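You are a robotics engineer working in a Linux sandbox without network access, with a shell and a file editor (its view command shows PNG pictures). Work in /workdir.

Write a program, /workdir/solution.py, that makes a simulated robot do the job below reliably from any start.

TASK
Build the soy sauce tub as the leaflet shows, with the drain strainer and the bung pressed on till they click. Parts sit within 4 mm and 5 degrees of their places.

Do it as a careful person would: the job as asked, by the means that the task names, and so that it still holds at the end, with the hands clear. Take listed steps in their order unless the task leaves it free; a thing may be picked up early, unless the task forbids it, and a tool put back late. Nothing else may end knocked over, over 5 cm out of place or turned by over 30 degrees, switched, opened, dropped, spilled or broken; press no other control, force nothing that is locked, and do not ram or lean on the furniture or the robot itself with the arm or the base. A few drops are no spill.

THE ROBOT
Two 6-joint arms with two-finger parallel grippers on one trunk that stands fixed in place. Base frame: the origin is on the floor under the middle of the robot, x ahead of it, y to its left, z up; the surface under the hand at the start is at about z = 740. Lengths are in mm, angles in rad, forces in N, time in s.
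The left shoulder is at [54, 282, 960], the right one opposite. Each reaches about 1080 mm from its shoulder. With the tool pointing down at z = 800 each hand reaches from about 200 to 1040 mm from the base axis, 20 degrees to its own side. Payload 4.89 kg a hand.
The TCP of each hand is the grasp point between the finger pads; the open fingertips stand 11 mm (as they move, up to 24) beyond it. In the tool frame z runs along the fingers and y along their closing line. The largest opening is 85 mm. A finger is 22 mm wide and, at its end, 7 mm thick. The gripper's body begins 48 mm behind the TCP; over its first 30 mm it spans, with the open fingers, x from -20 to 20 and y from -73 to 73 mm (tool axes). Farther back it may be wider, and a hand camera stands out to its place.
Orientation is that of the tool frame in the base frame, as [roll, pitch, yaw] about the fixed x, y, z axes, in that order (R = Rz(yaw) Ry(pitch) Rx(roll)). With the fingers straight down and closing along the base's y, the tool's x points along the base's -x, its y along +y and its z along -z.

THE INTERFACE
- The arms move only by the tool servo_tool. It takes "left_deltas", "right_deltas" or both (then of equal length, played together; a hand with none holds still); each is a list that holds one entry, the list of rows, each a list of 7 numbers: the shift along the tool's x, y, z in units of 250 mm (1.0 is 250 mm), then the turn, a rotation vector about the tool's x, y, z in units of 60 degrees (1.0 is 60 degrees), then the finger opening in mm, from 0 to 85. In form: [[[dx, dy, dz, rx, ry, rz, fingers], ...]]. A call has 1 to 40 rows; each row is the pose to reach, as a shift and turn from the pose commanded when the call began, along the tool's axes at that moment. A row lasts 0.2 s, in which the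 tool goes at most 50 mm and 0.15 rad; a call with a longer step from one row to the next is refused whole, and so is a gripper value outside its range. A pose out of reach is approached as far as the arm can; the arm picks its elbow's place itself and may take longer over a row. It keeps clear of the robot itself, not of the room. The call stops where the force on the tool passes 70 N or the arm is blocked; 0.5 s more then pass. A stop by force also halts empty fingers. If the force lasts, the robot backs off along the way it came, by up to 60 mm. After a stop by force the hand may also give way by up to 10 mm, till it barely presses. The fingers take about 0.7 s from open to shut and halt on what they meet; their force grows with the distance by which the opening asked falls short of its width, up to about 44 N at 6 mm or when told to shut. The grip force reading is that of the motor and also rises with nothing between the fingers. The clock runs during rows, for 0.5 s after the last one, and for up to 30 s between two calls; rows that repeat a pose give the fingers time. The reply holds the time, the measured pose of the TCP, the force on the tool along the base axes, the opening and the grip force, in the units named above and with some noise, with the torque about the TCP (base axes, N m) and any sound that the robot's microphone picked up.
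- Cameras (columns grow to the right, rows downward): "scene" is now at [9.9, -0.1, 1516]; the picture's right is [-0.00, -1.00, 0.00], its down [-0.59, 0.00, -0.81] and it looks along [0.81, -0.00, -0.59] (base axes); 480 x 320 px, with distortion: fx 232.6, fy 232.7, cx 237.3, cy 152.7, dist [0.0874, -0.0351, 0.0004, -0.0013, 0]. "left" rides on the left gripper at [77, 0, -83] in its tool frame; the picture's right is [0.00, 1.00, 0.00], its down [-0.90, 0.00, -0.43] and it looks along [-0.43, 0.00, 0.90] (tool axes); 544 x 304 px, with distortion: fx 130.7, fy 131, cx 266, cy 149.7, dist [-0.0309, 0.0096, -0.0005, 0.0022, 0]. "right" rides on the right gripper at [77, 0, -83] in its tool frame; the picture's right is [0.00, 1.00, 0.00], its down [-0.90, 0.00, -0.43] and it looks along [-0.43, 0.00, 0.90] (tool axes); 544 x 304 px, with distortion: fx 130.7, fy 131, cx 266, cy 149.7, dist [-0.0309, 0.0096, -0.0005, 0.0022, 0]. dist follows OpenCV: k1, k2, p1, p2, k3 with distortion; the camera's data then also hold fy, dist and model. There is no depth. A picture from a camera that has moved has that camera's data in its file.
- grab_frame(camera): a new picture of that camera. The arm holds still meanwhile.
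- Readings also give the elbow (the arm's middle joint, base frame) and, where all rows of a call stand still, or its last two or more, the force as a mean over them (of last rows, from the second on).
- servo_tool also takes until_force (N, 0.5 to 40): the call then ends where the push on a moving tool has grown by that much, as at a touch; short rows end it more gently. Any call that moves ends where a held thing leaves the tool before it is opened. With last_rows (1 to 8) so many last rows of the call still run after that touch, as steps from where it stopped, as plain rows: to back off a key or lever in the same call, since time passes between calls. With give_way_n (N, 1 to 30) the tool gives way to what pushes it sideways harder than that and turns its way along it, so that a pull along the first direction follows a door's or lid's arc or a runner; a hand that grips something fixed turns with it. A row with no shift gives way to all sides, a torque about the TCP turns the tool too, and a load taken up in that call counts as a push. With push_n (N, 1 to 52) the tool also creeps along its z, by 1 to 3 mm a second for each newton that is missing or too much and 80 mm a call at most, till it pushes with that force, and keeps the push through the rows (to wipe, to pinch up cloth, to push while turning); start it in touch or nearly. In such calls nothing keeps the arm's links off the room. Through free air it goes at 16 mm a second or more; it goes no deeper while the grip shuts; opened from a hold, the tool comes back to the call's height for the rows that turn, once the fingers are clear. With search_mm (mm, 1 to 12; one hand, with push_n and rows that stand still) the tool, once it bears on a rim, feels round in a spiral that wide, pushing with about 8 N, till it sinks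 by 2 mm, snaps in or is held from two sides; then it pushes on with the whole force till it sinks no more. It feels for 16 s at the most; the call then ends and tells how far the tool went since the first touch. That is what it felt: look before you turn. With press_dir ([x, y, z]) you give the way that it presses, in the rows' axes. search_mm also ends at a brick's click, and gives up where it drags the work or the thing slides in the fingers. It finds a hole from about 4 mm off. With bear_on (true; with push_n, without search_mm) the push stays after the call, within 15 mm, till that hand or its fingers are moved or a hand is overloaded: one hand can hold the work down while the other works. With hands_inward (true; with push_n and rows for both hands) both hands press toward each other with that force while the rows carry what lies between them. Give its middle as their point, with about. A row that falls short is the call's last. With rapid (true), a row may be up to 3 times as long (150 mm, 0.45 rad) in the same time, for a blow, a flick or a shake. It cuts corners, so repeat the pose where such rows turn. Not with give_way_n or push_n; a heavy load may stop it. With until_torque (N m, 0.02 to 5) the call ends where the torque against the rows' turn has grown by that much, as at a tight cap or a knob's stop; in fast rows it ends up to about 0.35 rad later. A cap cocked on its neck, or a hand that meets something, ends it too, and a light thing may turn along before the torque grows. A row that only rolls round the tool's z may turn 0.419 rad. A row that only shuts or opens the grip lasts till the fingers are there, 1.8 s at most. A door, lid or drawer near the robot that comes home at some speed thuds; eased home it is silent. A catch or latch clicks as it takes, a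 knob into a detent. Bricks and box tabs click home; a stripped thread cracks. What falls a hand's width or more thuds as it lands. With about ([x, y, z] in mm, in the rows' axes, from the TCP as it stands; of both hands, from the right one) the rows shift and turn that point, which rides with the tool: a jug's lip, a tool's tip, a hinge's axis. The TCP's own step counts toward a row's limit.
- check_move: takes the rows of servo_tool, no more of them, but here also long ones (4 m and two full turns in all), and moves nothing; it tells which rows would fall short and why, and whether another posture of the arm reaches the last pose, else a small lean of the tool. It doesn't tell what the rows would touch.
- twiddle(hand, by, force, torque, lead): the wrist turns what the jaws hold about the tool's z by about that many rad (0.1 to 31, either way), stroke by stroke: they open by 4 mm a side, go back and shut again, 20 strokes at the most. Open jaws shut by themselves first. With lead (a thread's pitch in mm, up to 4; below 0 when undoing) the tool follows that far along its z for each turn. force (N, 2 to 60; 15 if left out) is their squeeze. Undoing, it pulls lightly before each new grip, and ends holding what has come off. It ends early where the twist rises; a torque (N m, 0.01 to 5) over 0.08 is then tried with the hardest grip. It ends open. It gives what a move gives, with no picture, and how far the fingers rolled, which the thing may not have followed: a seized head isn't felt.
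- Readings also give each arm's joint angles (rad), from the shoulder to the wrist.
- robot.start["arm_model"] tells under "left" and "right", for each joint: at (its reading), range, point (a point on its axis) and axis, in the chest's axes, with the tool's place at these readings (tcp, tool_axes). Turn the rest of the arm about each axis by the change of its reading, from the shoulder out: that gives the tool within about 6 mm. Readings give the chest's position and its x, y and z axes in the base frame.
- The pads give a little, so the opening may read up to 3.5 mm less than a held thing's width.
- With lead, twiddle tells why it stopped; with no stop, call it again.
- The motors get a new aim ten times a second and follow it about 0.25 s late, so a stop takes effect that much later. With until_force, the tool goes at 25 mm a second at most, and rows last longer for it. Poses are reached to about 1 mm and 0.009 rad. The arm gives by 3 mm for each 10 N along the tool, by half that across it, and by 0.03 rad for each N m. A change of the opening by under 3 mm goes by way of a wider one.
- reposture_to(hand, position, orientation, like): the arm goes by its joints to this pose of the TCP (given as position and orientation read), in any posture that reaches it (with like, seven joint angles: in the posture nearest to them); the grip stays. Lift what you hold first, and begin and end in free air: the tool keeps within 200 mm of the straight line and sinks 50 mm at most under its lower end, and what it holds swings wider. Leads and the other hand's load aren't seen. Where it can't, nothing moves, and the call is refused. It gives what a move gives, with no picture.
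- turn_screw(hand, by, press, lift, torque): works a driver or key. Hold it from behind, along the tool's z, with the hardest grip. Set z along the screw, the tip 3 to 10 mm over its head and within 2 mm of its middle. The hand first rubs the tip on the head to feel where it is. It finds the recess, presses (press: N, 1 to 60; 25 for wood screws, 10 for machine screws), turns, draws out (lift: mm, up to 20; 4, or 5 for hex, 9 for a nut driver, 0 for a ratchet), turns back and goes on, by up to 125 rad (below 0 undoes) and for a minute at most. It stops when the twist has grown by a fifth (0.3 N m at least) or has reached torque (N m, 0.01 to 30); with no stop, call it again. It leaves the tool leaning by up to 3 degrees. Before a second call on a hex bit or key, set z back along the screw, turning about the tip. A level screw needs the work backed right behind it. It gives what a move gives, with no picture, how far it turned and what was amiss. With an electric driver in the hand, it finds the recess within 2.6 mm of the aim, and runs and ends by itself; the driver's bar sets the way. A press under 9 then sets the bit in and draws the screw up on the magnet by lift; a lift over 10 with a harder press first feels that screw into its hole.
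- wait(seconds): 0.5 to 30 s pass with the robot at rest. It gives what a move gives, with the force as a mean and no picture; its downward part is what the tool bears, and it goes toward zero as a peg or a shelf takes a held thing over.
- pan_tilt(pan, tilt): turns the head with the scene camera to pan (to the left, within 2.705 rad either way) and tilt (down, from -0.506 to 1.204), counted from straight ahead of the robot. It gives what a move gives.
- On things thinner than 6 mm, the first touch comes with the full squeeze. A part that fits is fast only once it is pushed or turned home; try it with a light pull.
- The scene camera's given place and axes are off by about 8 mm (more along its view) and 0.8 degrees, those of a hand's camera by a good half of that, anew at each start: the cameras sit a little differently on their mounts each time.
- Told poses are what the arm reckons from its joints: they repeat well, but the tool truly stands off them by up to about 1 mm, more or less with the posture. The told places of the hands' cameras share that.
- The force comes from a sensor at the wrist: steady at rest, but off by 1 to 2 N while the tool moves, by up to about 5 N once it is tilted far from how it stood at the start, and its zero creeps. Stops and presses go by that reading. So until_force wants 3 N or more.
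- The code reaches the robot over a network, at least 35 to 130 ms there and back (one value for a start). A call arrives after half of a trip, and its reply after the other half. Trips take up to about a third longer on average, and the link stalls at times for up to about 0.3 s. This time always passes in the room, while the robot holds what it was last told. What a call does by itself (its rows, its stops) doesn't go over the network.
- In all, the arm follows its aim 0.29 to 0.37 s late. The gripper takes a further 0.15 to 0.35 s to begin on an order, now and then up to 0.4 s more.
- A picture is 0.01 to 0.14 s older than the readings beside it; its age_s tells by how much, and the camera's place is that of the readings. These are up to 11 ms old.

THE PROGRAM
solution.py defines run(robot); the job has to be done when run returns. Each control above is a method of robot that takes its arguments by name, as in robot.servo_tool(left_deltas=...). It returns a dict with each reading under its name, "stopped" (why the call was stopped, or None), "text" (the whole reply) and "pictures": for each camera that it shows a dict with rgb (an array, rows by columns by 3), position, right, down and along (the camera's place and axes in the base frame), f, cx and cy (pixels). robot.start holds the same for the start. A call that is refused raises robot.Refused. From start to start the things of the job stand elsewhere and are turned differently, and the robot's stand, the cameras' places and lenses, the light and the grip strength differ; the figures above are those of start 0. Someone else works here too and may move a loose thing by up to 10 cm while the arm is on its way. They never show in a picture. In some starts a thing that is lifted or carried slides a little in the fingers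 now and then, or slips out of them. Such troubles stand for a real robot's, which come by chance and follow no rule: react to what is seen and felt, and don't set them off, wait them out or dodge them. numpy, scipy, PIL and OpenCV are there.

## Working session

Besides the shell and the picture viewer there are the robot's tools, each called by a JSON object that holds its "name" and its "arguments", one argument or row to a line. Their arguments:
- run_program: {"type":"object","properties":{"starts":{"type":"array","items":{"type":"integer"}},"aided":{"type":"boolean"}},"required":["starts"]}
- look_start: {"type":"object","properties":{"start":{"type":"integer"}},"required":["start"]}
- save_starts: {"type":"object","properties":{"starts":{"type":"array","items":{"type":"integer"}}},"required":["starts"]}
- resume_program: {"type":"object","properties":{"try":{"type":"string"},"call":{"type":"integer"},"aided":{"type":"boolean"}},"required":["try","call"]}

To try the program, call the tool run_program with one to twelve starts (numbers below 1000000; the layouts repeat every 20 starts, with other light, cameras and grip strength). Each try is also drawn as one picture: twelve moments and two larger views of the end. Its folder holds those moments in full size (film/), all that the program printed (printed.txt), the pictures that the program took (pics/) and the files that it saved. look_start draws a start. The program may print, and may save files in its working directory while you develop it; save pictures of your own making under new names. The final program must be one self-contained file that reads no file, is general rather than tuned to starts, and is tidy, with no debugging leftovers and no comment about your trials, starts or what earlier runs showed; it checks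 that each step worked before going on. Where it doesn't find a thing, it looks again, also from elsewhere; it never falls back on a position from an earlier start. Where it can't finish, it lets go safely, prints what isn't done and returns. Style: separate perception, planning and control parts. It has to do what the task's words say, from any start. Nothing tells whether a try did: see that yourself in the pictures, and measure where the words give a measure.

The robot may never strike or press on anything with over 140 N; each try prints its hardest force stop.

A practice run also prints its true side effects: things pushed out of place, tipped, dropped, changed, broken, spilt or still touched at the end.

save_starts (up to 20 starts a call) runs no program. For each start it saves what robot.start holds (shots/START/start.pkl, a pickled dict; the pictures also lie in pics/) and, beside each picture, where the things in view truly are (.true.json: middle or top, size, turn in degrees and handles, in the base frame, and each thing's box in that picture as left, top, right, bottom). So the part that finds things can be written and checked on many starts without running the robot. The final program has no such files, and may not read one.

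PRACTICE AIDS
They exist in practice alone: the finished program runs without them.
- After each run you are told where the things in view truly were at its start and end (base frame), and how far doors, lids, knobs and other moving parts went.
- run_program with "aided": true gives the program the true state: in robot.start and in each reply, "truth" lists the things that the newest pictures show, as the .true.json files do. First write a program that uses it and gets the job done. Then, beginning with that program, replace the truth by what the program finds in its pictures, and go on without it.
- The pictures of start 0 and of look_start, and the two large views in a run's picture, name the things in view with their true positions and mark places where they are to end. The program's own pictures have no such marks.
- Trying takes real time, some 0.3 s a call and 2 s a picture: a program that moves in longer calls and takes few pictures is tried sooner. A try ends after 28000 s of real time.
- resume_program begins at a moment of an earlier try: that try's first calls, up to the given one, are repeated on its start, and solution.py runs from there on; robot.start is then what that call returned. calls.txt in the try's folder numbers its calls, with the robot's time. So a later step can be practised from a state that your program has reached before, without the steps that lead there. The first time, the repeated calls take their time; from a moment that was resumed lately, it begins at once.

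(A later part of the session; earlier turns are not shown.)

```bash
cd /workdir; cat src/c_see.py | head -420
```

```text
# ======================================================================================================
# Perception
# ======================================================================================================

def log_colour(rgb):
    """Tint, coolness and lightness; the first two change little with the shading."""
    return np.log(rgb + 0.02) @ np.float32([[1, 0, 0], [-1.5, -1.25, 1], [0.5, 1, 0]])


class Camera:
    """What is learnt about a hand's camera: how far it sits off its told place, and how it shows the drum."""

    def __init__(self):
        self.mount_error = np.zeros(6)
        self.drum_colour, self.colour_doubt = np.array([0.14, -0.2, -0.9]), np.array([0.05, 0.1, 0.2])


class View:
    """One picture of a hand's camera, with where the camera and the tool were."""

    def __init__(self, picture, tool, gap, camera):
        self.rgb = np.asarray(picture["rgb"], np.float32) / 255
        self.light = self.rgb ** 2.2
        self.told = shift(*picture["position"])
        axes = np.array([picture["right"], picture["down"], picture["along"]], float).T
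        self.told[:3, :3] = Rotation.from_matrix(axes).as_matrix()
        self.focal = np.array([picture["f"], picture.get("fy", picture["f"])])
        self.middle = np.array([picture["cx"], picture["cy"]]) - 0.5
        self.distortion = np.asarray(picture.get("dist", np.zeros(5)), float)
        self.tool, self.gripper = tool, gripper_blocks(gap, 1.5)
        self.camera = camera

    @property
    def pose(self):
        return self.told @ nudge(self.camera.mount_error)

    def pixels(self, points):
        """Where points given in the camera's frame fall in the picture."""
        depth = np.maximum(points[..., 2], 1e-3)
        x, y = np.clip(points[..., 0] / depth, -3, 3), np.clip(points[..., 1] / depth, -3, 3)
        k1, k2, p1, p2, k3 = self.distortion
        r2 = x * x + y * y
        radial = 1 + r2 * (k1 + r2 * (k2 + r2 * k3))
        bent = np.stack([x * radial + 2 * p1 * x * y + p2 * (r2 + 2 * x * x),
                         y * radial + p1 * (r2 + 2 * y * y) + 2 * p2 * x * y], -1)
        return bent * self.focal + self.middle

    def project(self, points):
        return self.pixels(apply(inverse(self.pose), points))

    def shows(self, points, border=4):
        """Which points of the base frame are in the picture and not behind the gripper."""
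        pixels = self.project(points)
        seen = np.all((pixels > border) & (pixels < np.array(self.rgb.shape[1::-1]) - 1 - border), -1)
        to_tool = inverse(self.tool)
        local, eye = apply(to_tool, points), apply(to_tool, self.pose[:3, 3])
        for block in self.gripper:
            seen[seen] = ~block.hides(local[seen], eye)
        return seen

    def colour(self, points):
        pixels = self.project(np.asarray(points, float)).astype(np.float32).reshape(1, -1, 2)
        return cv2.remap(self.rgb, pixels, None, cv2.INTER_LINEAR)[0]

    def likeness(self, rgb, colour):
        """From 0 to 1: how well these samples of the picture go with the colour."""
        off = log_colour(rgb) - np.float32(self.camera.drum_colour + colour[0])
        return 1 / (1 + (off ** 2 @ np.float32(np.hypot(colour[1], self.camera.colour_doubt) ** -2) / 6) ** 2)


def unscreened(points, eye, screens, seen):
    """Takes from the points marked as seen those that lie behind one of the screens: (shape, pose)."""
    for shape, pose in screens:
        back = inverse(pose)
        local, local_eye = apply(back, points), apply(back, eye)
        behind = seen & shape.bounds.hides(local, local_eye)
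        if behind.any():
            seen[behind] = ~np.any([block.hides(local[behind], local_eye) for block in shape.blocks], 0)
    return seen


class Edges:
    """The edges of one picture that lie near those of a shape, searched across them."""

    STEP = 0.25

    def __init__(self, view, shape, pose, reach, screens=()):
        """pose is the shape's pose in the base frame, reach the search distance in pixels; screens are
        (shape, pose) of other things that may stand in the way."""
        camera = view.pose
        world = apply(pose, shape.points)
        seen = shape.visible(apply(inverse(pose), camera[:3, 3]))
        seen[seen] = view.shows(world[seen])
        seen = unscreened(world, camera[:3, 3], screens, seen)
        self.view, self.index, self.points = view, np.flatnonzero(seen), shape.points[seen]
        self.found, self.across = np.zeros((0, 2)), np.zeros((0, 2))
        self.weight, self.strength = np.zeros(0), np.zeros(0)
        if seen.any():
            self._search(shape, inverse(camera) @ pose, reach)

    def _search(self, shape, in_camera, reach):
        view = self.view
        pixels = view.pixels(apply(in_camera, self.points))
        along = view.pixels(apply(in_camera, self.points + shape.tangents[self.index])) - pixels
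        scale = np.linalg.norm(along, axis=1)
        along = unit(along)
        self.across = np.c_[-along[:, 1], along[:, 0]]
        offsets = np.arange(-reach - 1, reach + 1.01, self.STEP)
        profile = 0
        for side in (-0.7, 0, 0.7):
            grid = (pixels + side * along)[:, None] + offsets[None, :, None] * self.across[:, None]
            profile = profile + cv2.remap(view.light, grid.astype(np.float32), None, cv2.INTER_CUBIC) / 3
        slope, offsets = profile[:, 6:] - profile[:, :-6], offsets[3:-3]
        slope = slope / (np.maximum(profile.mean(1, keepdims=True), 0) + 0.004) ** 0.55
        strength = np.linalg.norm(slope, axis=2)
        strength[shape.contrast[self.index, None] * slope.sum(2) < 0] = 0
        inner = strength[:, 1:-1]
        peaks = (inner >= strength[:, :-2]) & (inner > strength[:, 2:])
        merit = np.sqrt(inner) * peaks * np.exp(-0.5 * (offsets[1:-1] / (0.8 * reach)) ** 2)
        rows, best = np.arange(len(pixels)), merit.argmax(1) + 1
        before, peak, after = (strength[rows, best + k] for k in (-1, 0, 1))
        fine = np.clip(0.5 * (before - after) / np.minimum(before - 2 * peak + after, -1e-9), -1, 1)
        self.found = pixels + (offsets[best] + self.STEP * fine)[:, None] * self.across
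        self.strength = peak * (merit.max(1) > 0)
        self.weight = np.clip((self.strength - 0.03) / 0.15, 0, 1) * np.minimum(1, 2 * scale)

    def misses(self, in_camera):
        """How far, in pixels, the shape's edges lie from those found, with the shape at this pose."""
        return np.sum((self.view.pixels(apply(in_camera, self.points)) - self.found) * self.across, 1)


def solve(residuals, start, spread, weights, softness):
    """Robust Gauss-Newton on pixel misses, with a Gaussian prior of that spread round zero."""
    values = np.array(start, float)
    for _ in range(4):
        misses = residuals(values)
        slopes = np.array([(residuals(values + 0.01 * step) - misses) / 0.01 for step in np.eye(len(values))])
        trust = weights / (1 + (misses / softness) ** 2) ** 2 / 0.6 ** 2
        normal = (slopes * trust) @ slopes.T + np.diag(spread ** -2.0)
        values -= np.linalg.solve(normal, (slopes * trust) @ misses + values / spread ** 2)
    return values


class Fit:
    """The result of laying a shape onto pictures: of `count` edge points in view, they bear out the share `support`."""

    def __init__(self, pose, support, count=0):
        self.pose, self.support, self.count = pose, support, count


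def best_of(fits):
    return max(fits, key=lambda fit: fit.support, default=Fit(None, 0.0))


def fit_shape(shape, views, pose, spread, reaches=(3, 2, 1.5), screens=(), about=None):
    """Refines the shape's pose. spread is how far it may be off in the six directions of its own frame, or
    of the frame `about`; reaches are the search distances in pixels, one for each round.

    Neighbouring edge points share their errors, so those of one picture count as 80 at most.
    """
    about, spread = pose if about is None else about, np.asarray(spread, float)
    free, within = spread > 0, inverse(about) @ pose
    to_camera = [inverse(view.pose) for view in views]

    def placed(values):
        six = np.zeros(6)
        six[free] = values
        return about @ nudge(six) @ within

    def residuals(values):
        now = placed(values)
        return np.concatenate([edge.misses(frame @ now) for edge, frame in zip(edges, to_camera)])

    values = np.zeros(free.sum())
    for reach in reaches:
        edges = [Edges(view, shape, placed(values), reach, screens) for view in views]
        if sum(len(edge.weight) for edge in edges) < 12:
            return Fit(pose, 0.0)
        weights = np.concatenate([edge.weight / max(1, edge.weight.sum() / 80) for edge in edges])
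        values = solve(residuals, values, spread[free], weights, 0.6 * reach)
    strong = np.concatenate([edge.strength for edge in edges]) > 0.05
    return Fit(placed(values), np.mean(strong & (np.abs(residuals(values)) < 0.7)), len(strong))


def chart(views, corner, size, cell, z, colour):
    """The views laid on the level plane at height z; what truly lies at that height adds up over the views.

    Gives the edges, as complex numbers with twice the edge's direction as their angle, and the likeness to
    the colour.
    """
    coarse = np.array(size) // 4
    x, y = (corner[k] + cell * (4 * np.arange(coarse[k]) + 1.5) for k in (0, 1))
    grid = np.stack([*np.meshgrid(x, y, indexing="ij"), np.full(coarse, z)], -1)
    edges, weights = np.zeros(size, np.complex64), np.full(size, 0.02, np.float32)
    likeness = weights * np.float32(np.log(0.1))
    for view in views:
        sight = view.pose[:3, 3] - grid
        distance = np.linalg.norm(sight, axis=-1)
        detail = view.focal[0] * sight[..., 2] / distance ** 2
        seen = view.shows(grid.reshape(-1, 3)).reshape(coarse) & (sight[..., 2] > 40)
        weight = cv2.erode((seen * np.minimum(detail, 0.4) ** 2).astype(np.float32), None)
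        pixels, weight, detail = (cv2.resize(layer.astype(np.float32), size[::-1])
                                  for layer in (view.project(grid), weight, detail))
        flat = cv2.GaussianBlur(cv2.remap(view.rgb, pixels, None, cv2.INTER_LINEAR), None, 0.7)
        slope = (cv2.Sobel(flat, -1, 0, 1) + 1j * cv2.Sobel(flat, -1, 1, 0)) / 8
        faint = 0.035 * np.clip(detail * cell, 0.3, 1.5)
        edges += weight * np.sum(slope ** 2, -1) / (np.sum(np.abs(slope) ** 2, -1) + faint ** 2)
        likeness += weight * np.log(0.1 + view.likeness(flat, colour))
        weights += weight
    return ndimage.gaussian_filter(edges / weights, 0.8), np.exp(likeness / weights) - 0.1


def propose(shape, colour, rest, symmetry, views, area, count):
    """Likely poses of a shape that lies as `rest` says, turned about z and shifted within the area
    (x0, x1, y0, y1), as (score, pose), best first. Only its level edges that show from above count."""
    points = apply(rest, shape.points)
    tangents, outward = (vectors @ rest[:3, :3].T for vectors in (shape.tangents, shape.first + shape.second))
    level = shape.visible(apply(inverse(rest), [0, 0, 1e5])) & (np.abs(tangents[:, 2]) < 0.4)
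    heights = points[level, 2]
    points, tangents, outward = (rows[level, 0] + 1j * rows[level, 1] for rows in (points, tangents, outward))
    outward = (np.abs(outward) > 0.3) * np.exp(1j * np.angle(outward))
    radius = np.abs(points).max() + 5
    cell = float(np.clip(radius / 45, 1.5, 3.0))
    corner = np.array(area[::2]) - radius
    size = tuple(4 * fft.next_fast_len(int((area[k + 1] - area[k] + 2 * radius) / cell / 4) + 1) for k in (0, 2))

    def spectrum(places, values):
        cells, pattern = np.round(places / cell), np.zeros(size, np.complex64)
        np.add.at(pattern, (cells.real.astype(int), cells.imag.astype(int)), values)
        return np.conj(fft.fft2(pattern))

    layers = np.round((heights.max() - heights) / 9)
    layers = [layers == layer for layer in np.unique(layers) if np.mean(layers == layer) > 0.08]
    charts = [[fft.fft2(image) for image in chart(views, corner, size, cell, heights[layer].mean(), colour)]
              for layer in layers]
    best, best_yaw = np.full(size, -np.inf), np.zeros(size)
    for yaw in np.linspace(0, symmetry, 1 + int(np.radians(symmetry) * radius / (2.5 * cell)), endpoint=False):
        spin, total = np.exp(1j * np.radians(yaw)), 0
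        for layer, (edges, likeness) in zip(layers, charts):
            rim, out = points[layer] * spin, outward[layer] * spin
            total = total + edges * spectrum(rim, -(tangents[layer] * spin) ** 2)
            total = total + likeness * spectrum(np.r_[rim - 2 * out, rim + 4 * out], np.r_[abs(out), -0.6 * abs(out)])
        score = fft.ifft2(total).real / np.sum(layers)
        best_yaw[score > best] = yaw
        best = np.maximum(best, score)
    places = corner + cell * np.argwhere(best == ndimage.maximum_filter(best, 9))
    places = places[np.all((places >= area[::2]) & (places <= area[1::2]), 1)]
    cells = tuple(np.round((places - corner) / cell).astype(int).T)
    return [(best[cells][k], upright(*places[k], 0, best_yaw[cells][k]) @ rest)
            for k in np.argsort(-best[cells])[:count]]


def calibrate(views, tub):
    """Finds how a camera truly sits on its mount, from views of the bare tub bottom from several sides.

    Writes that and the drum's colour into the views' camera, and returns the fit of the tub.
    """
    camera = views[0].camera
    spread = np.array([5, 5, 8, 0.6, 0.6, 0.6, 12, 12, 0.6, 4])

    def placed(values):
        return tub @ upright(*values[6:])

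    def residuals(values):
        return np.concatenate([edge.misses(inverse(edge.view.told @ nudge(values[:6])) @ placed(values))
                               for edge in edges])

    def fit_alone(view):
        fits = []
        for offset in sorted(itertools.product(range(-18, 19, 9), range(-18, 19, 9), (0, -12, 12)), key=np.linalg.norm):
            start = shift(*view.pose[:3, :3] @ offset) @ tub
            fits.append(fit_shape(TUB.shape, [view], start, (8, 8, 8, 0.7, 0.7, 2), (7, 4, 2.5, 1.5)))
            if fits[-1].support > 0.75:
                break
        note("alone", len(fits), best_of(fits).support)
        return best_of(fits).pose

    values, poses = np.r_[camera.mount_error, np.zeros(4)], [fit_alone(view) for view in views]
    for softness in (2.0, 0.8, 0.5):
        edges = [Edges(view, MORTISE_RING, pose, 2) for view, pose in zip(views, poses)]
        weights = np.concatenate([edge.weight for edge in edges])
        for factor in (3, 1):
            values = solve(residuals, values, spread, weights, factor * softness)
        camera.mount_error, poses = values[:6], [placed(values)] * len(views)
    spots = apply(placed(values), at_height(np.vstack([circle(25), circle(45)]), DRUM_TOP))
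    camera.drum_colour = np.median(log_colour(np.vstack([view.colour(spots)[view.shows(spots)] for view in views])), 0)
    camera.colour_doubt = np.zeros(3)
    return Fit(placed(values), np.mean(np.abs(residuals(values)) < 0.7))


def face_front(views, tub):
    """The tub's pose turned on by whole slots, till the long end of its board is where the pictures show it."""
    poses = [tub @ turn(z=angle) for angle in range(0, 360, 30)]
    fits = [fit_shape(TUB_FRONT, views, pose, (0.5, 0.5, 0, 0, 0, 0.3), (2, 1.5)) for pose in poses]
    supports = [fit.support * fit.count / (fit.count + 20) for fit in fits]
    note("front", np.argmax(supports), np.array(supports) * 100)
    return Fit(upright(*tub[:2, 3], TABLE, heading(poses[np.argmax(supports)])), max(supports))


def nearest_views(views, point, count, showing_only=True, within=np.inf):
    def distance(view):
        return np.linalg.norm(view.pose[:3, 3] - point)

    return sorted((view for view in views if distance(view) < within and (not showing_only or view.shows(point[None])[0])),
                  key=distance)[:count]


def colour_match(kind, pose, views, screens=()):
    """How well the pictures show the part's colour where its body would be."""
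    points, matches = apply(pose, kind.core), []
    for view in views:
        seen = unscreened(points, view.pose[:3, 3], screens, view.shows(points))
        matches += list(view.likeness(view.colour(points), kind.colour)[seen])
    return np.mean(matches) if matches else 0.0


def clash(kind, pose, shape, other_pose):
    """Whether the part would share room with the other shape."""
    if np.linalg.norm(pose[:3, 3] - other_pose[:3, 3]) > kind.shape.radius + shape.radius:
        return False
    step = inverse(other_pose) @ pose
    for body, points in ((shape, apply(step, kind.core)), (kind.shape, apply(inverse(step), shape.points[::4]))):
        if np.mean(np.max([block.depth(points) for block in body.blocks], 0) > -1) > 0.2:
            return True
    return False


def examine(kind, pose, views, screens, spread=(3, 3, 0.3, 0, 0, 4), trust=0.0):
    """Fits the part to the pictures near that pose; spread is about its middle, along level axes that share its
    heading. Of the support, no more than the share `trust` counts where the colour is wrong."""
    about = upright(*apply(pose, kind.middle), heading(pose))
    fit = fit_shape(kind.shape, views, pose, spread, screens=screens, about=about)
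    fit.support *= min(1.0, trust + colour_match(kind, fit.pose, views, screens) / 0.6)
    return fit


def examine_held(kind, pose, view, screens, doubt):
    """Fits a part that should be at that pose in the fingers, but may have slid, swivelled or drooped there.
    doubt is 1 for a part that stood upright when it was gripped, more for others."""
    pads, hangs, in_hand = view.tool @ PADS, kind in HOOPS, inverse(view.tool) @ pose
    spread = np.array([doubt, 0.3, 0.7 * doubt, 3 if hangs else 0.4, 0.6 * doubt, 0.5])
    best = fit_shape(kind.shape, [view], pose, spread, screens=screens, about=pads)
    note("in hand", best.support, difference(pose, best.pose))
    if hangs:
        guesses = [(0, angle, swivel) for angle in (3, 6, 10, 14, 19, 25) for swivel in (0, -5, 5)]
    else:
        guesses = [(sag, 0, swivel) for sag in (0, 4, 8, 13) for swivel in (0, -4, 4, -9, 9) if best.support < 0.65]
    bar = best.support + (0.03 if hangs else 0.12)
    for sag, angle, swivel in guesses:
        slid = raised(view.tool @ droop(in_hand[:3, 3], angle, swivel) @ in_hand, -sag)
        fit = fit_shape(kind.shape, [view], slid, (2.5, 0.6, 2.5, 3 if hangs else 1, 3, 1), screens=screens, about=pads)
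        if fit.support > bar:
            best, bar = fit, fit.support
    if guesses:
        note("SLID?", best.support, difference(pose, best.pose))
    return best


class Clues:
    """What one picture shows of a missing part, beyond what the known things account for.

    Its layers are pictures without distortion: the depth of the known things, the odds that a pixel shows the
    part and not them, and the edges, as complex numbers with twice the edge's direction as their angle.
    """

    def __init__(self, view, colour, things):
        self.size = np.array(view.rgb.shape[1::-1])
        pixels = np.dstack(np.meshgrid(*map(np.arange, self.size)))
        self.rays = np.dstack([(pixels - view.middle) / view.focal, np.ones(self.size[::-1])]).astype(np.float32)
        self.to_camera, self.eye = inverse(view.pose), view.pose[:3, 3]
        self.lens = np.c_[np.diag(view.focal), view.middle + 0.5].astype(np.float32)
        rgb = cv2.remap(view.rgb, view.pixels(self.rays).astype(np.float32), None, cv2.INTER_LINEAR, borderValue=np.nan)
        self.depths = np.where(np.isnan(rgb[..., 0]), 0, 3000).astype(np.float32)
        rgb = np.nan_to_num(rgb)
        for block in view.gripper:
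            self.depths[self._draw(block, view.tool)] = 0
        colours, indices = [colour, TEAL], np.uint8(self._draw(TABLE_TOP, np.eye(4)))
        for thing in things:
            for count, block in enumerate(thing.kind.shape.blocks):
                shade = DARK_WOOD if thing.kind.colour is PINE and count else thing.kind.colour
                colours += [shade] * (shade not in colours)
                indices[self._draw(block, thing.pose)] = colours.index(shade)
        known = np.max([view.likeness(rgb, shade) * cv2.dilate(np.uint8(indices == index), np.ones((5, 5)))
                        for index, shade in enumerate(colours)], 0)
        self.odds = cv2.GaussianBlur(np.log((0.1 + view.likeness(rgb, colour)) / (0.1 + np.maximum(known, 0.2))), None, 0.7)
        slope = (cv2.Sobel(rgb, -1, 1, 0) + 1j * cv2.Sobel(rgb, -1, 0, 1)) / 8 / (rgb + 0.15)
        self.edges = ndimage.gaussian_filter(-np.sum(slope ** 2, -1) / (np.sum(np.abs(slope) ** 2, -1) + 0.06 ** 2), 0.8)

    def _draw(self, block, pose):
        """Puts the block into the depths; gives the pixels where it is in front."""
        step, front = self.to_camera @ pose, np.zeros(self.depths.shape, bool)
        corners = apply(step, np.vstack([block.low, block.high]))
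        pixels = (corners / np.maximum(corners[:, 2:], 1e-3)) @ self.lens.T
        low, high = np.clip([pixels.min(0), pixels.max(0) + 1], 0, self.size).astype(int)
        window = np.s_[low[1]:high[1], low[0]:high[0]]
        normals = block.normals @ step[:3, :3].T
        rates = np.tensordot(np.float32(normals), self.rays[window], (1, 2)) + np.float32(1e-9)
        cross = np.float32(block.offsets + normals @ step[:3, 3])[:, None, None] / rates
        enter, leave = np.where(rates < 0, cross, 0).max(0), np.where(rates > 0, cross, 3000).min(0)
        front[window] = (enter < leave) & (enter < self.depths[window])
        self.depths[window] = np.where(front[window], enter, self.depths[window])
        return front

    def locate(self, points):
        """For points in the camera's frame: their pixels, as complex numbers and as an index, and which show."""
        depth = np.maximum(points[..., 2], 1)
        x, y = (points[..., k] / depth * self.lens[k, k] + self.lens[k, 2] for k in (0, 1))
        column, row = np.clip(x, 0, self.size[0] - 1), np.clip(y, 0, self.size[1] - 1)
        index = row.astype(np.int32) * int(self.size[0]) + column.astype(np.int32)
        return x + 1j * y, index, (column == x) & (row == y) & (depth > 20) & (depth < self.depths.take(index) + 3)

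    def colour_odds(self, poses, points):
        """The odds at the points of a body in each of the poses, 0 where they don't show, and which show."""
        _, index, seen = self.locate(apply_all(np.float32(self.to_camera @ poses), np.float32(points)))
        return self.odds.take(index) * seen, seen

    def edge_match(self, poses, shape, chosen):
        """For each of the poses: how well the chosen edge points of the shape lie on edges, and how many show."""
```

```bash
cd /workdir; sed -n 420,680p src/c_see.py
```

```text
        """For each of the poses: how well the chosen edge points of the shape lie on edges, and how many show."""
        steps, points = np.float32(self.to_camera @ poses), np.float32(shape.points[chosen])
        pixels, index, seen = self.locate(apply_all(steps, points))
        along = self.locate(apply_all(steps, points + np.float32(shape.tangents[chosen])))[0] - pixels
        eyes = -np.einsum("nij,ni->nj", steps[:, :3, :3], steps[:, :3, 3])
        seen &= np.any([eyes @ normals.T > np.sum(normals * points, 1)
                        for normals in (shape.first[chosen], shape.second[chosen])], 0)
        match = (self.edges.take(index) * np.conj(along) ** 2).real / (np.abs(along) ** 2 + 1e-3)
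        return np.sum(match * seen, 1), np.sum(seen, 1)


class Hunt:
    """The search for a part that may lie in any way."""

    def __init__(self, kind, views, bench):
        self.kind, self.views, self.room, self.solids = kind, views, bench.room(), bench.solids()
        self.clues = [Clues(view, kind.colour, bench.things) for view in views]
        self.random = np.random.default_rng(len(views))
        self.body, self.skin = scattered(kind.core, 20), scattered(kind.skin, 60)
        self.edge_points = self.random.permutation(np.flatnonzero(~kind.shape.smooth))[:90]

    def odds(self, poses, points):
        odds, seen = np.sum([clue.colour_odds(poses, points) for clue in self.clues], 0)
        return (odds - 0.3) / (seen + 1)

    def gaps(self, poses):
        """How high the part would float in these poses."""
        return self.room.spare(apply_all(poses, self.skin), -2).min(1)

    def scores(self, poses):
        match, seen = np.sum([clue.edge_match(poses, self.kind.shape, self.edge_points) for clue in self.clues], 0)
        gaps = self.gaps(poses)
        return (self.odds(poses, self.body).mean(1) + 2 * match / (seen + 30)
                - np.clip(np.maximum(gaps - 5, -3 - gaps) / 40, 0, 1))

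    def settled(self, poses, share):
        some = self.random.random(len(poses)) < share
        poses[some, 2, 3] -= self.gaps(poses[some])
        return poses

    def draw(self, area, count):
        """Random poses, most of them about level, in which the part covers a spot that has its colour."""
        random = self.random
        spots = np.mgrid[area[0]:area[1]:4, area[2]:area[3]:4, :1].reshape(3, -1).T.astype(float)
        spots[:, 2] = -self.room.spare(spots, -2)
        spots = np.vstack([spots + (0, 0, height) for height in (5, 14, 28, 50, 80) if height < self.kind.shape.radius + 15])
        weights = np.exp(5 * self.odds(np.eye(4)[None], spots)[0])
        turns = (Rotation.from_rotvec(random.normal(0, (1, 1, 0), (count, 3)) * random.choice((0, 0.25, 1), (count, 1)))
                 * Rotation.from_rotvec(random.normal(0, (0, 0, 10), (count, 3)))
                 * Rotation.create_group("O")[random.integers(24, size=count)])
        poses = np.tile(np.eye(4), (count, 1, 1))
        poses[:, :3, :3] = turns.as_matrix()
        poses[:, :3, 3] = random.choice(spots, count, p=weights / weights.sum()) - turns.apply(random.choice(self.body, count))
        return self.settled(poses, 0.8)

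    def climb(self, poses):
        """Lets ever fewer of the poses try ever smaller random steps; gives the last ones, best first."""
        scores, middle = self.scores(poses), self.kind.middle
        radius = np.linalg.norm(self.skin - middle, axis=1).max()
        for keep, step in zip((2000, 1200, 700, 400, 250, 150, 100, 80, 60), (8, 8, 6, 5, 4, 3, 2, 1.5, 1)):
            order = np.argsort(-scores)[:keep]
            poses, scores = poses[order], scores[order]
            for _ in range(max(4, 3000 // keep)):
                sizes = step * self.random.normal(0, 1, (keep, 6)) * (self.random.random((keep, 6)) < 0.5)
                moved = poses.copy()
                moved[:, :3, :3] = Rotation.from_rotvec(sizes[:, 3:] / radius).as_matrix() @ poses[:, :3, :3]
                moved[:, :3, 3] += sizes[:, :3] + (poses - moved)[:, :3, :3] @ middle
                tried = self.scores(self.settled(moved, 0.4))
                poses[tried > scores], scores = moved[tried > scores], np.maximum(scores, tried)
        return poses[np.argsort(-scores)]

    def best(self, area):
        """The best fit within the area, of the likeliest poses and of those that look much like them."""
        kind, poses, guesses = self.kind, self.draw(area, 40000), []
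        for pose in self.climb(poses[np.argsort(-self.odds(poses, self.body).mean(1))[:4000]]):
            if len(guesses) < 3 * len(kind.flips) and not any(kind.is_alike(pose, guess, 6, 20) for guess in guesses):
                guesses += [pose @ flip for flip in kind.flips]
        fits = [fit_shape(kind.shape, nearest_views(self.views, middle, 4), pose, (3, 3, 3, 6, 6, 6), (3, 2, 1.5, 1.5),
                          self.solids, shift(*middle)) for pose in guesses for middle in [apply(pose, kind.middle)]]
        scores = self.scores(np.array([fit.pose for fit in fits]))
        merits = scores / 2 + [fit.support for fit in fits]
        self.log = [(merits[k], scores[k], fits[k].support, fits[k].pose) for k in np.argsort(-merits)]
        best = np.argmax(merits)
        return Fit(fits[best].pose, fits[best].support * np.clip(scores[best] / 0.7, 0, 1))


class Bench:
    """What is known of the things on the table."""

    AREA = (580, 990, -640, 520)
    SURE = 0.5

    def __init__(self):
        self.things = []

    def the(self, kind):
        return next((thing for thing in self.things if thing.kind is kind), None)

    def loose(self, kind):
        return [thing for thing in self.things if thing.kind is kind and thing.step is None]

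    def missing(self):
        return [kind for kind, count in PARTS.items() if sum(thing.kind is kind for thing in self.things) < count]

    def solids(self, without=None):
        return [(thing.kind.shape, thing.pose) for thing in self.things if thing is not without]

    def room(self, without=None):
        return Room(self.solids(without))

    def wary_room(self):
        """The room with space for a stray part on and beside all that is known."""
        room = Room(self.solids(), TRAY + 50)
        room.heights = cv2.dilate(room.heights, np.ones((81, 81), np.uint8)) + 60
        return room

    def put(self, kind, pose):
        """Notes the tub or a tray at that pose, with all that it carries."""
        fixture = self.the(kind)
        if fixture is None:
            self.things.append(Thing(kind, pose))
            return
        for thing in self.things:
            if thing.on is kind:
                thing.pose = pose @ inverse(fixture.pose) @ thing.pose
        fixture.pose = pose

    def check(self, kind, views):
        """Refines the pose of the tub or a tray as these pictures' arm reckons it; tells whether they show it."""
        fixture = self.the(kind)
        level = upright(*fixture.pose[:2, 3], TABLE, heading(fixture.pose))
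        for spread, reaches in (((2, 2, 1, 0.2, 0.2, 0.8), (3, 2, 1.5)), ((8, 8, 1, 0.2, 0.2, 3), (8, 5, 3, 1.5))):
            fit = fit_shape(kind.shape, views, level, spread, reaches, self.solids(fixture))
            note(kind.name[:3], fit.support, difference(level, fit.pose))
            if fit.support >= self.SURE:
                self.put(kind, fit.pose)
                return True
        return False

    def find_tub(self, views):
        """The best fit of the tub bottom, with room for the errors of a camera that isn't calibrated."""
        fits = [fit_shape(TUB.shape, nearest_views(views, pose[:3, 3], 1), pose, (20, 20, 20, 2, 2, 8), (6, 3, 1.5))
                for _, pose in propose(TUB.shape, TUB.colour, shift(z=TABLE), 360, views, self.AREA, 3)]
        best = best_of(fits)
        return Fit(face_front(nearest_views(views, best.pose[:3, 3], 1), best.pose).pose, best.support)

    def find_tray(self, kind, views):
        """The best fit of a tray that faces the robot. The stave tray's edges are taken to be hidden by a full rack."""
        fits, others = [], self.solids()
        for _, found in propose(BOARD, PINE, shift(z=TABLE), 180, views, self.AREA, 5):
            pose = upright(*found[:3, 3], wrapped(heading(found), 180))
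            if all(np.linalg.norm(thing.middle - pose[:3, 3]) > 250 for thing in self.things if thing.kind in TRAYS):
                staves = [(STAVE.shape, place) for place in rack_places(pose) if kind is STAVE_TRAY]
                fits.append(fit_shape(kind.shape, nearest_views(views, pose[:3, 3] + (0, 0, 300), 4, False), pose,
                                      (5, 5, 1, 0, 0, 2), (4, 2.5, 1.5), others + staves))
        note("tray", np.array([fit.support for fit in fits]) * 100)
        return best_of(fits)

    def follow(self, kind, views):
        """Finds the tub or a tray anew, as far as the pictures show it: it may have been moved."""
        fixture, fits = self.the(kind), []
        near = nearest_views(views, fixture.middle, 4, within=380)
        if not near:
            return
        shape, symmetry, yaw = (TUB.shape, 360, heading(fixture.pose)) if kind is TUB else (BOARD, 180, 0)
        found = propose(shape, kind.colour, shift(z=TABLE), symmetry, near, around(fixture.pose[:2, 3], 120), 4)
        for _, pose in [(0, fixture.pose)] + found:
            pose = upright(*pose[:2, 3], TABLE, yaw + wrapped(heading(pose) - yaw, 180))
            load = [(thing.kind.shape, pose @ inverse(fixture.pose) @ thing.pose if thing.on is kind else thing.pose)
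                    for thing in self.things if thing is not fixture]
            fits.append(fit_shape(kind.shape, near, pose, (4, 4, 1, 0, 0, 2), (4, 2.5, 1.5), load))
        fits[0].support += 0.05
        note("follow", kind.name, np.array([fit.support for fit in fits]) * 100, difference(fixture.pose, best_of(fits).pose))
        if best_of(fits).support > 0.6:
            self.put(kind, best_of(fits).pose)

    def review(self, views):
        """Forgets the loose parts that the pictures don't bear out, and gives them back."""
        gone = []
        for thing in [thing for kind in PARTS for thing in self.loose(kind)]:
            fit = self.refit(thing, nearest_views(views, thing.middle, 3, within=330))
            if fit.count > 40 and (fit.support < 0.4 or not thing.kind.is_alike(thing.pose, fit.pose, 5, 6)):
                note("gone", thing.kind.name, thing.middle, fit.support, fit.count, difference(thing.pose, fit.pose))
                gone.append(thing)
        self.things = [thing for thing in self.things if thing not in gone]
        return gone

    def refit(self, thing, views):
        """Fits a loose part near where it was last seen."""
        askew = not thing.stands
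        return examine(thing.kind, thing.pose, views, self.solids(thing),
                       (2, 2, 0.3, askew, askew, 0 if thing.racked else 2), 0.45)

    def sits(self, thing, views):
        """Whether the pictures show a part on the place where it has been put. For one that another part goes
        into, notes where in its play it sits."""
        play = {SPIGOT: (2, 0.5, 0.5, 1, 1, 1), LID: (2, 2, 1, 1, 1, 4), BUNG: (2, 2, 1, 1, 1, 0)}
        fit = fit_shape(thing.kind.shape, views, thing.pose, play.get(thing.kind, np.ones(6)), (3, 3, 2, 1.5),
                        self.solids(thing))
        note("after", thing.kind.name, fit.support, fit.count, difference(thing.pose, fit.pose))
        if fit.support < 0.45 or not thing.kind.is_alike(thing.pose, fit.pose, 4, 4):
            return False
        if thing.kind in (SPIGOT, LID):
            thing.pose = thing.pose @ shift(*difference(thing.pose, fit.pose)[:2])
        return True

    def stock_rack(self, views):
        """Adds the staves that the pictures show at the evenly spaced places in the grooves."""
        staves = [Thing(STAVE, pose, STAVE_TRAY) for pose in rack_places(self.the(STAVE_TRAY).pose)
                  if not any(clash(STAVE, pose, STAVE.shape, stave.pose) for stave in self.loose(STAVE))]
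        self.things += staves
        for stave in staves:
            fit = examine(STAVE, stave.pose, nearest_views(views, stave.middle, 4), self.solids(stave),
                          (0.5, 2, 0.5, 0, 0, 0))
            note("rack", fit.support, difference(stave.pose, fit.pose))
            if fit.support < 0.4:
                self.things.remove(stave)
            elif abs(difference(stave.pose, fit.pose)[1]) > 3:
                stave.pose = fit.pose

    def find(self, kind, views, area=AREA):
        """The best fit of a part that stands as it is laid out, on a tray or the table, and isn't known yet."""
        solids, room, fits = self.solids(), self.room(), []
        for level in (TRAY, TABLE):
            for _, pose in propose(kind.shape, kind.colour, raised(kind.laid_out, level), kind.symmetry, views, area, 6):
                near = nearest_views(views, apply(pose, kind.middle), 6)
                if colour_match(kind, pose, near, solids) > 0.3 and not any(clash(kind, pose, *solid) for solid in solids):
                    fit = examine(kind, pose, near[:3], solids)
                    if room.bears(apply(fit.pose, kind.skin)):
                        fits.append(fit)
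        return best_of(fits)

    def identify(self, kind, views, area, hints):
        """The best fit of a missing part, however it lies. hints are poses in which it may well be; they and an
        upright pose are preferred where they fit about as well."""
        free = Hunt(kind, views, self).best(area)
        if kind in HOOPS and tilt(free.pose) > 90:
            free.pose = free.pose @ shift(z=2 * kind.middle[2]) @ turn(x=180)
        if tilt(free.pose) < 10:
            level = upright(*free.pose[:3, 3], heading(free.pose))
            hints = hints + [raised(level, -self.room().spare(apply(level, kind.skin), -2).min())]
        fits = [examine(kind, pose, nearest_views(views, apply(pose, kind.middle), 4), self.solids(), (2, 2, 0.5, 0, 0, 2))
                for pose in hints]
        hinted = best_of(fit for fit in fits if fit.count > 40)
        note("identify", kind.name, "free", free.support, apply(free.pose, kind.middle), tilt(free.pose), "hints", np.array([fit.support for fit in fits]) * 100)
        return hinted if hinted.support > max(free.support - 0.06, 0) else free

    def add(self, kind, pose):
        """Notes a loose part, and the tray that it lies on. A stave that stands in a groove is in line with it."""
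        thing = Thing(kind, pose)
        for tray in map(self.the, TRAYS):
            local = inverse(tray.pose) @ pose
            if np.all(np.abs(apply(local, kind.middle)[:2]) < (165, 145)):
                thing.on = tray.kind
            for groove in GROOVES:
                place = upright(groove, local[1, 3], GROOVE_TOP, 180 * round(heading(local) / 180))
                if kind is STAVE and thing.on is tray.kind is STAVE_TRAY and kind.is_alike(local, place, 4, 6):
                    thing.pose = tray.pose @ place
        self.things.append(thing)
        return thing
```

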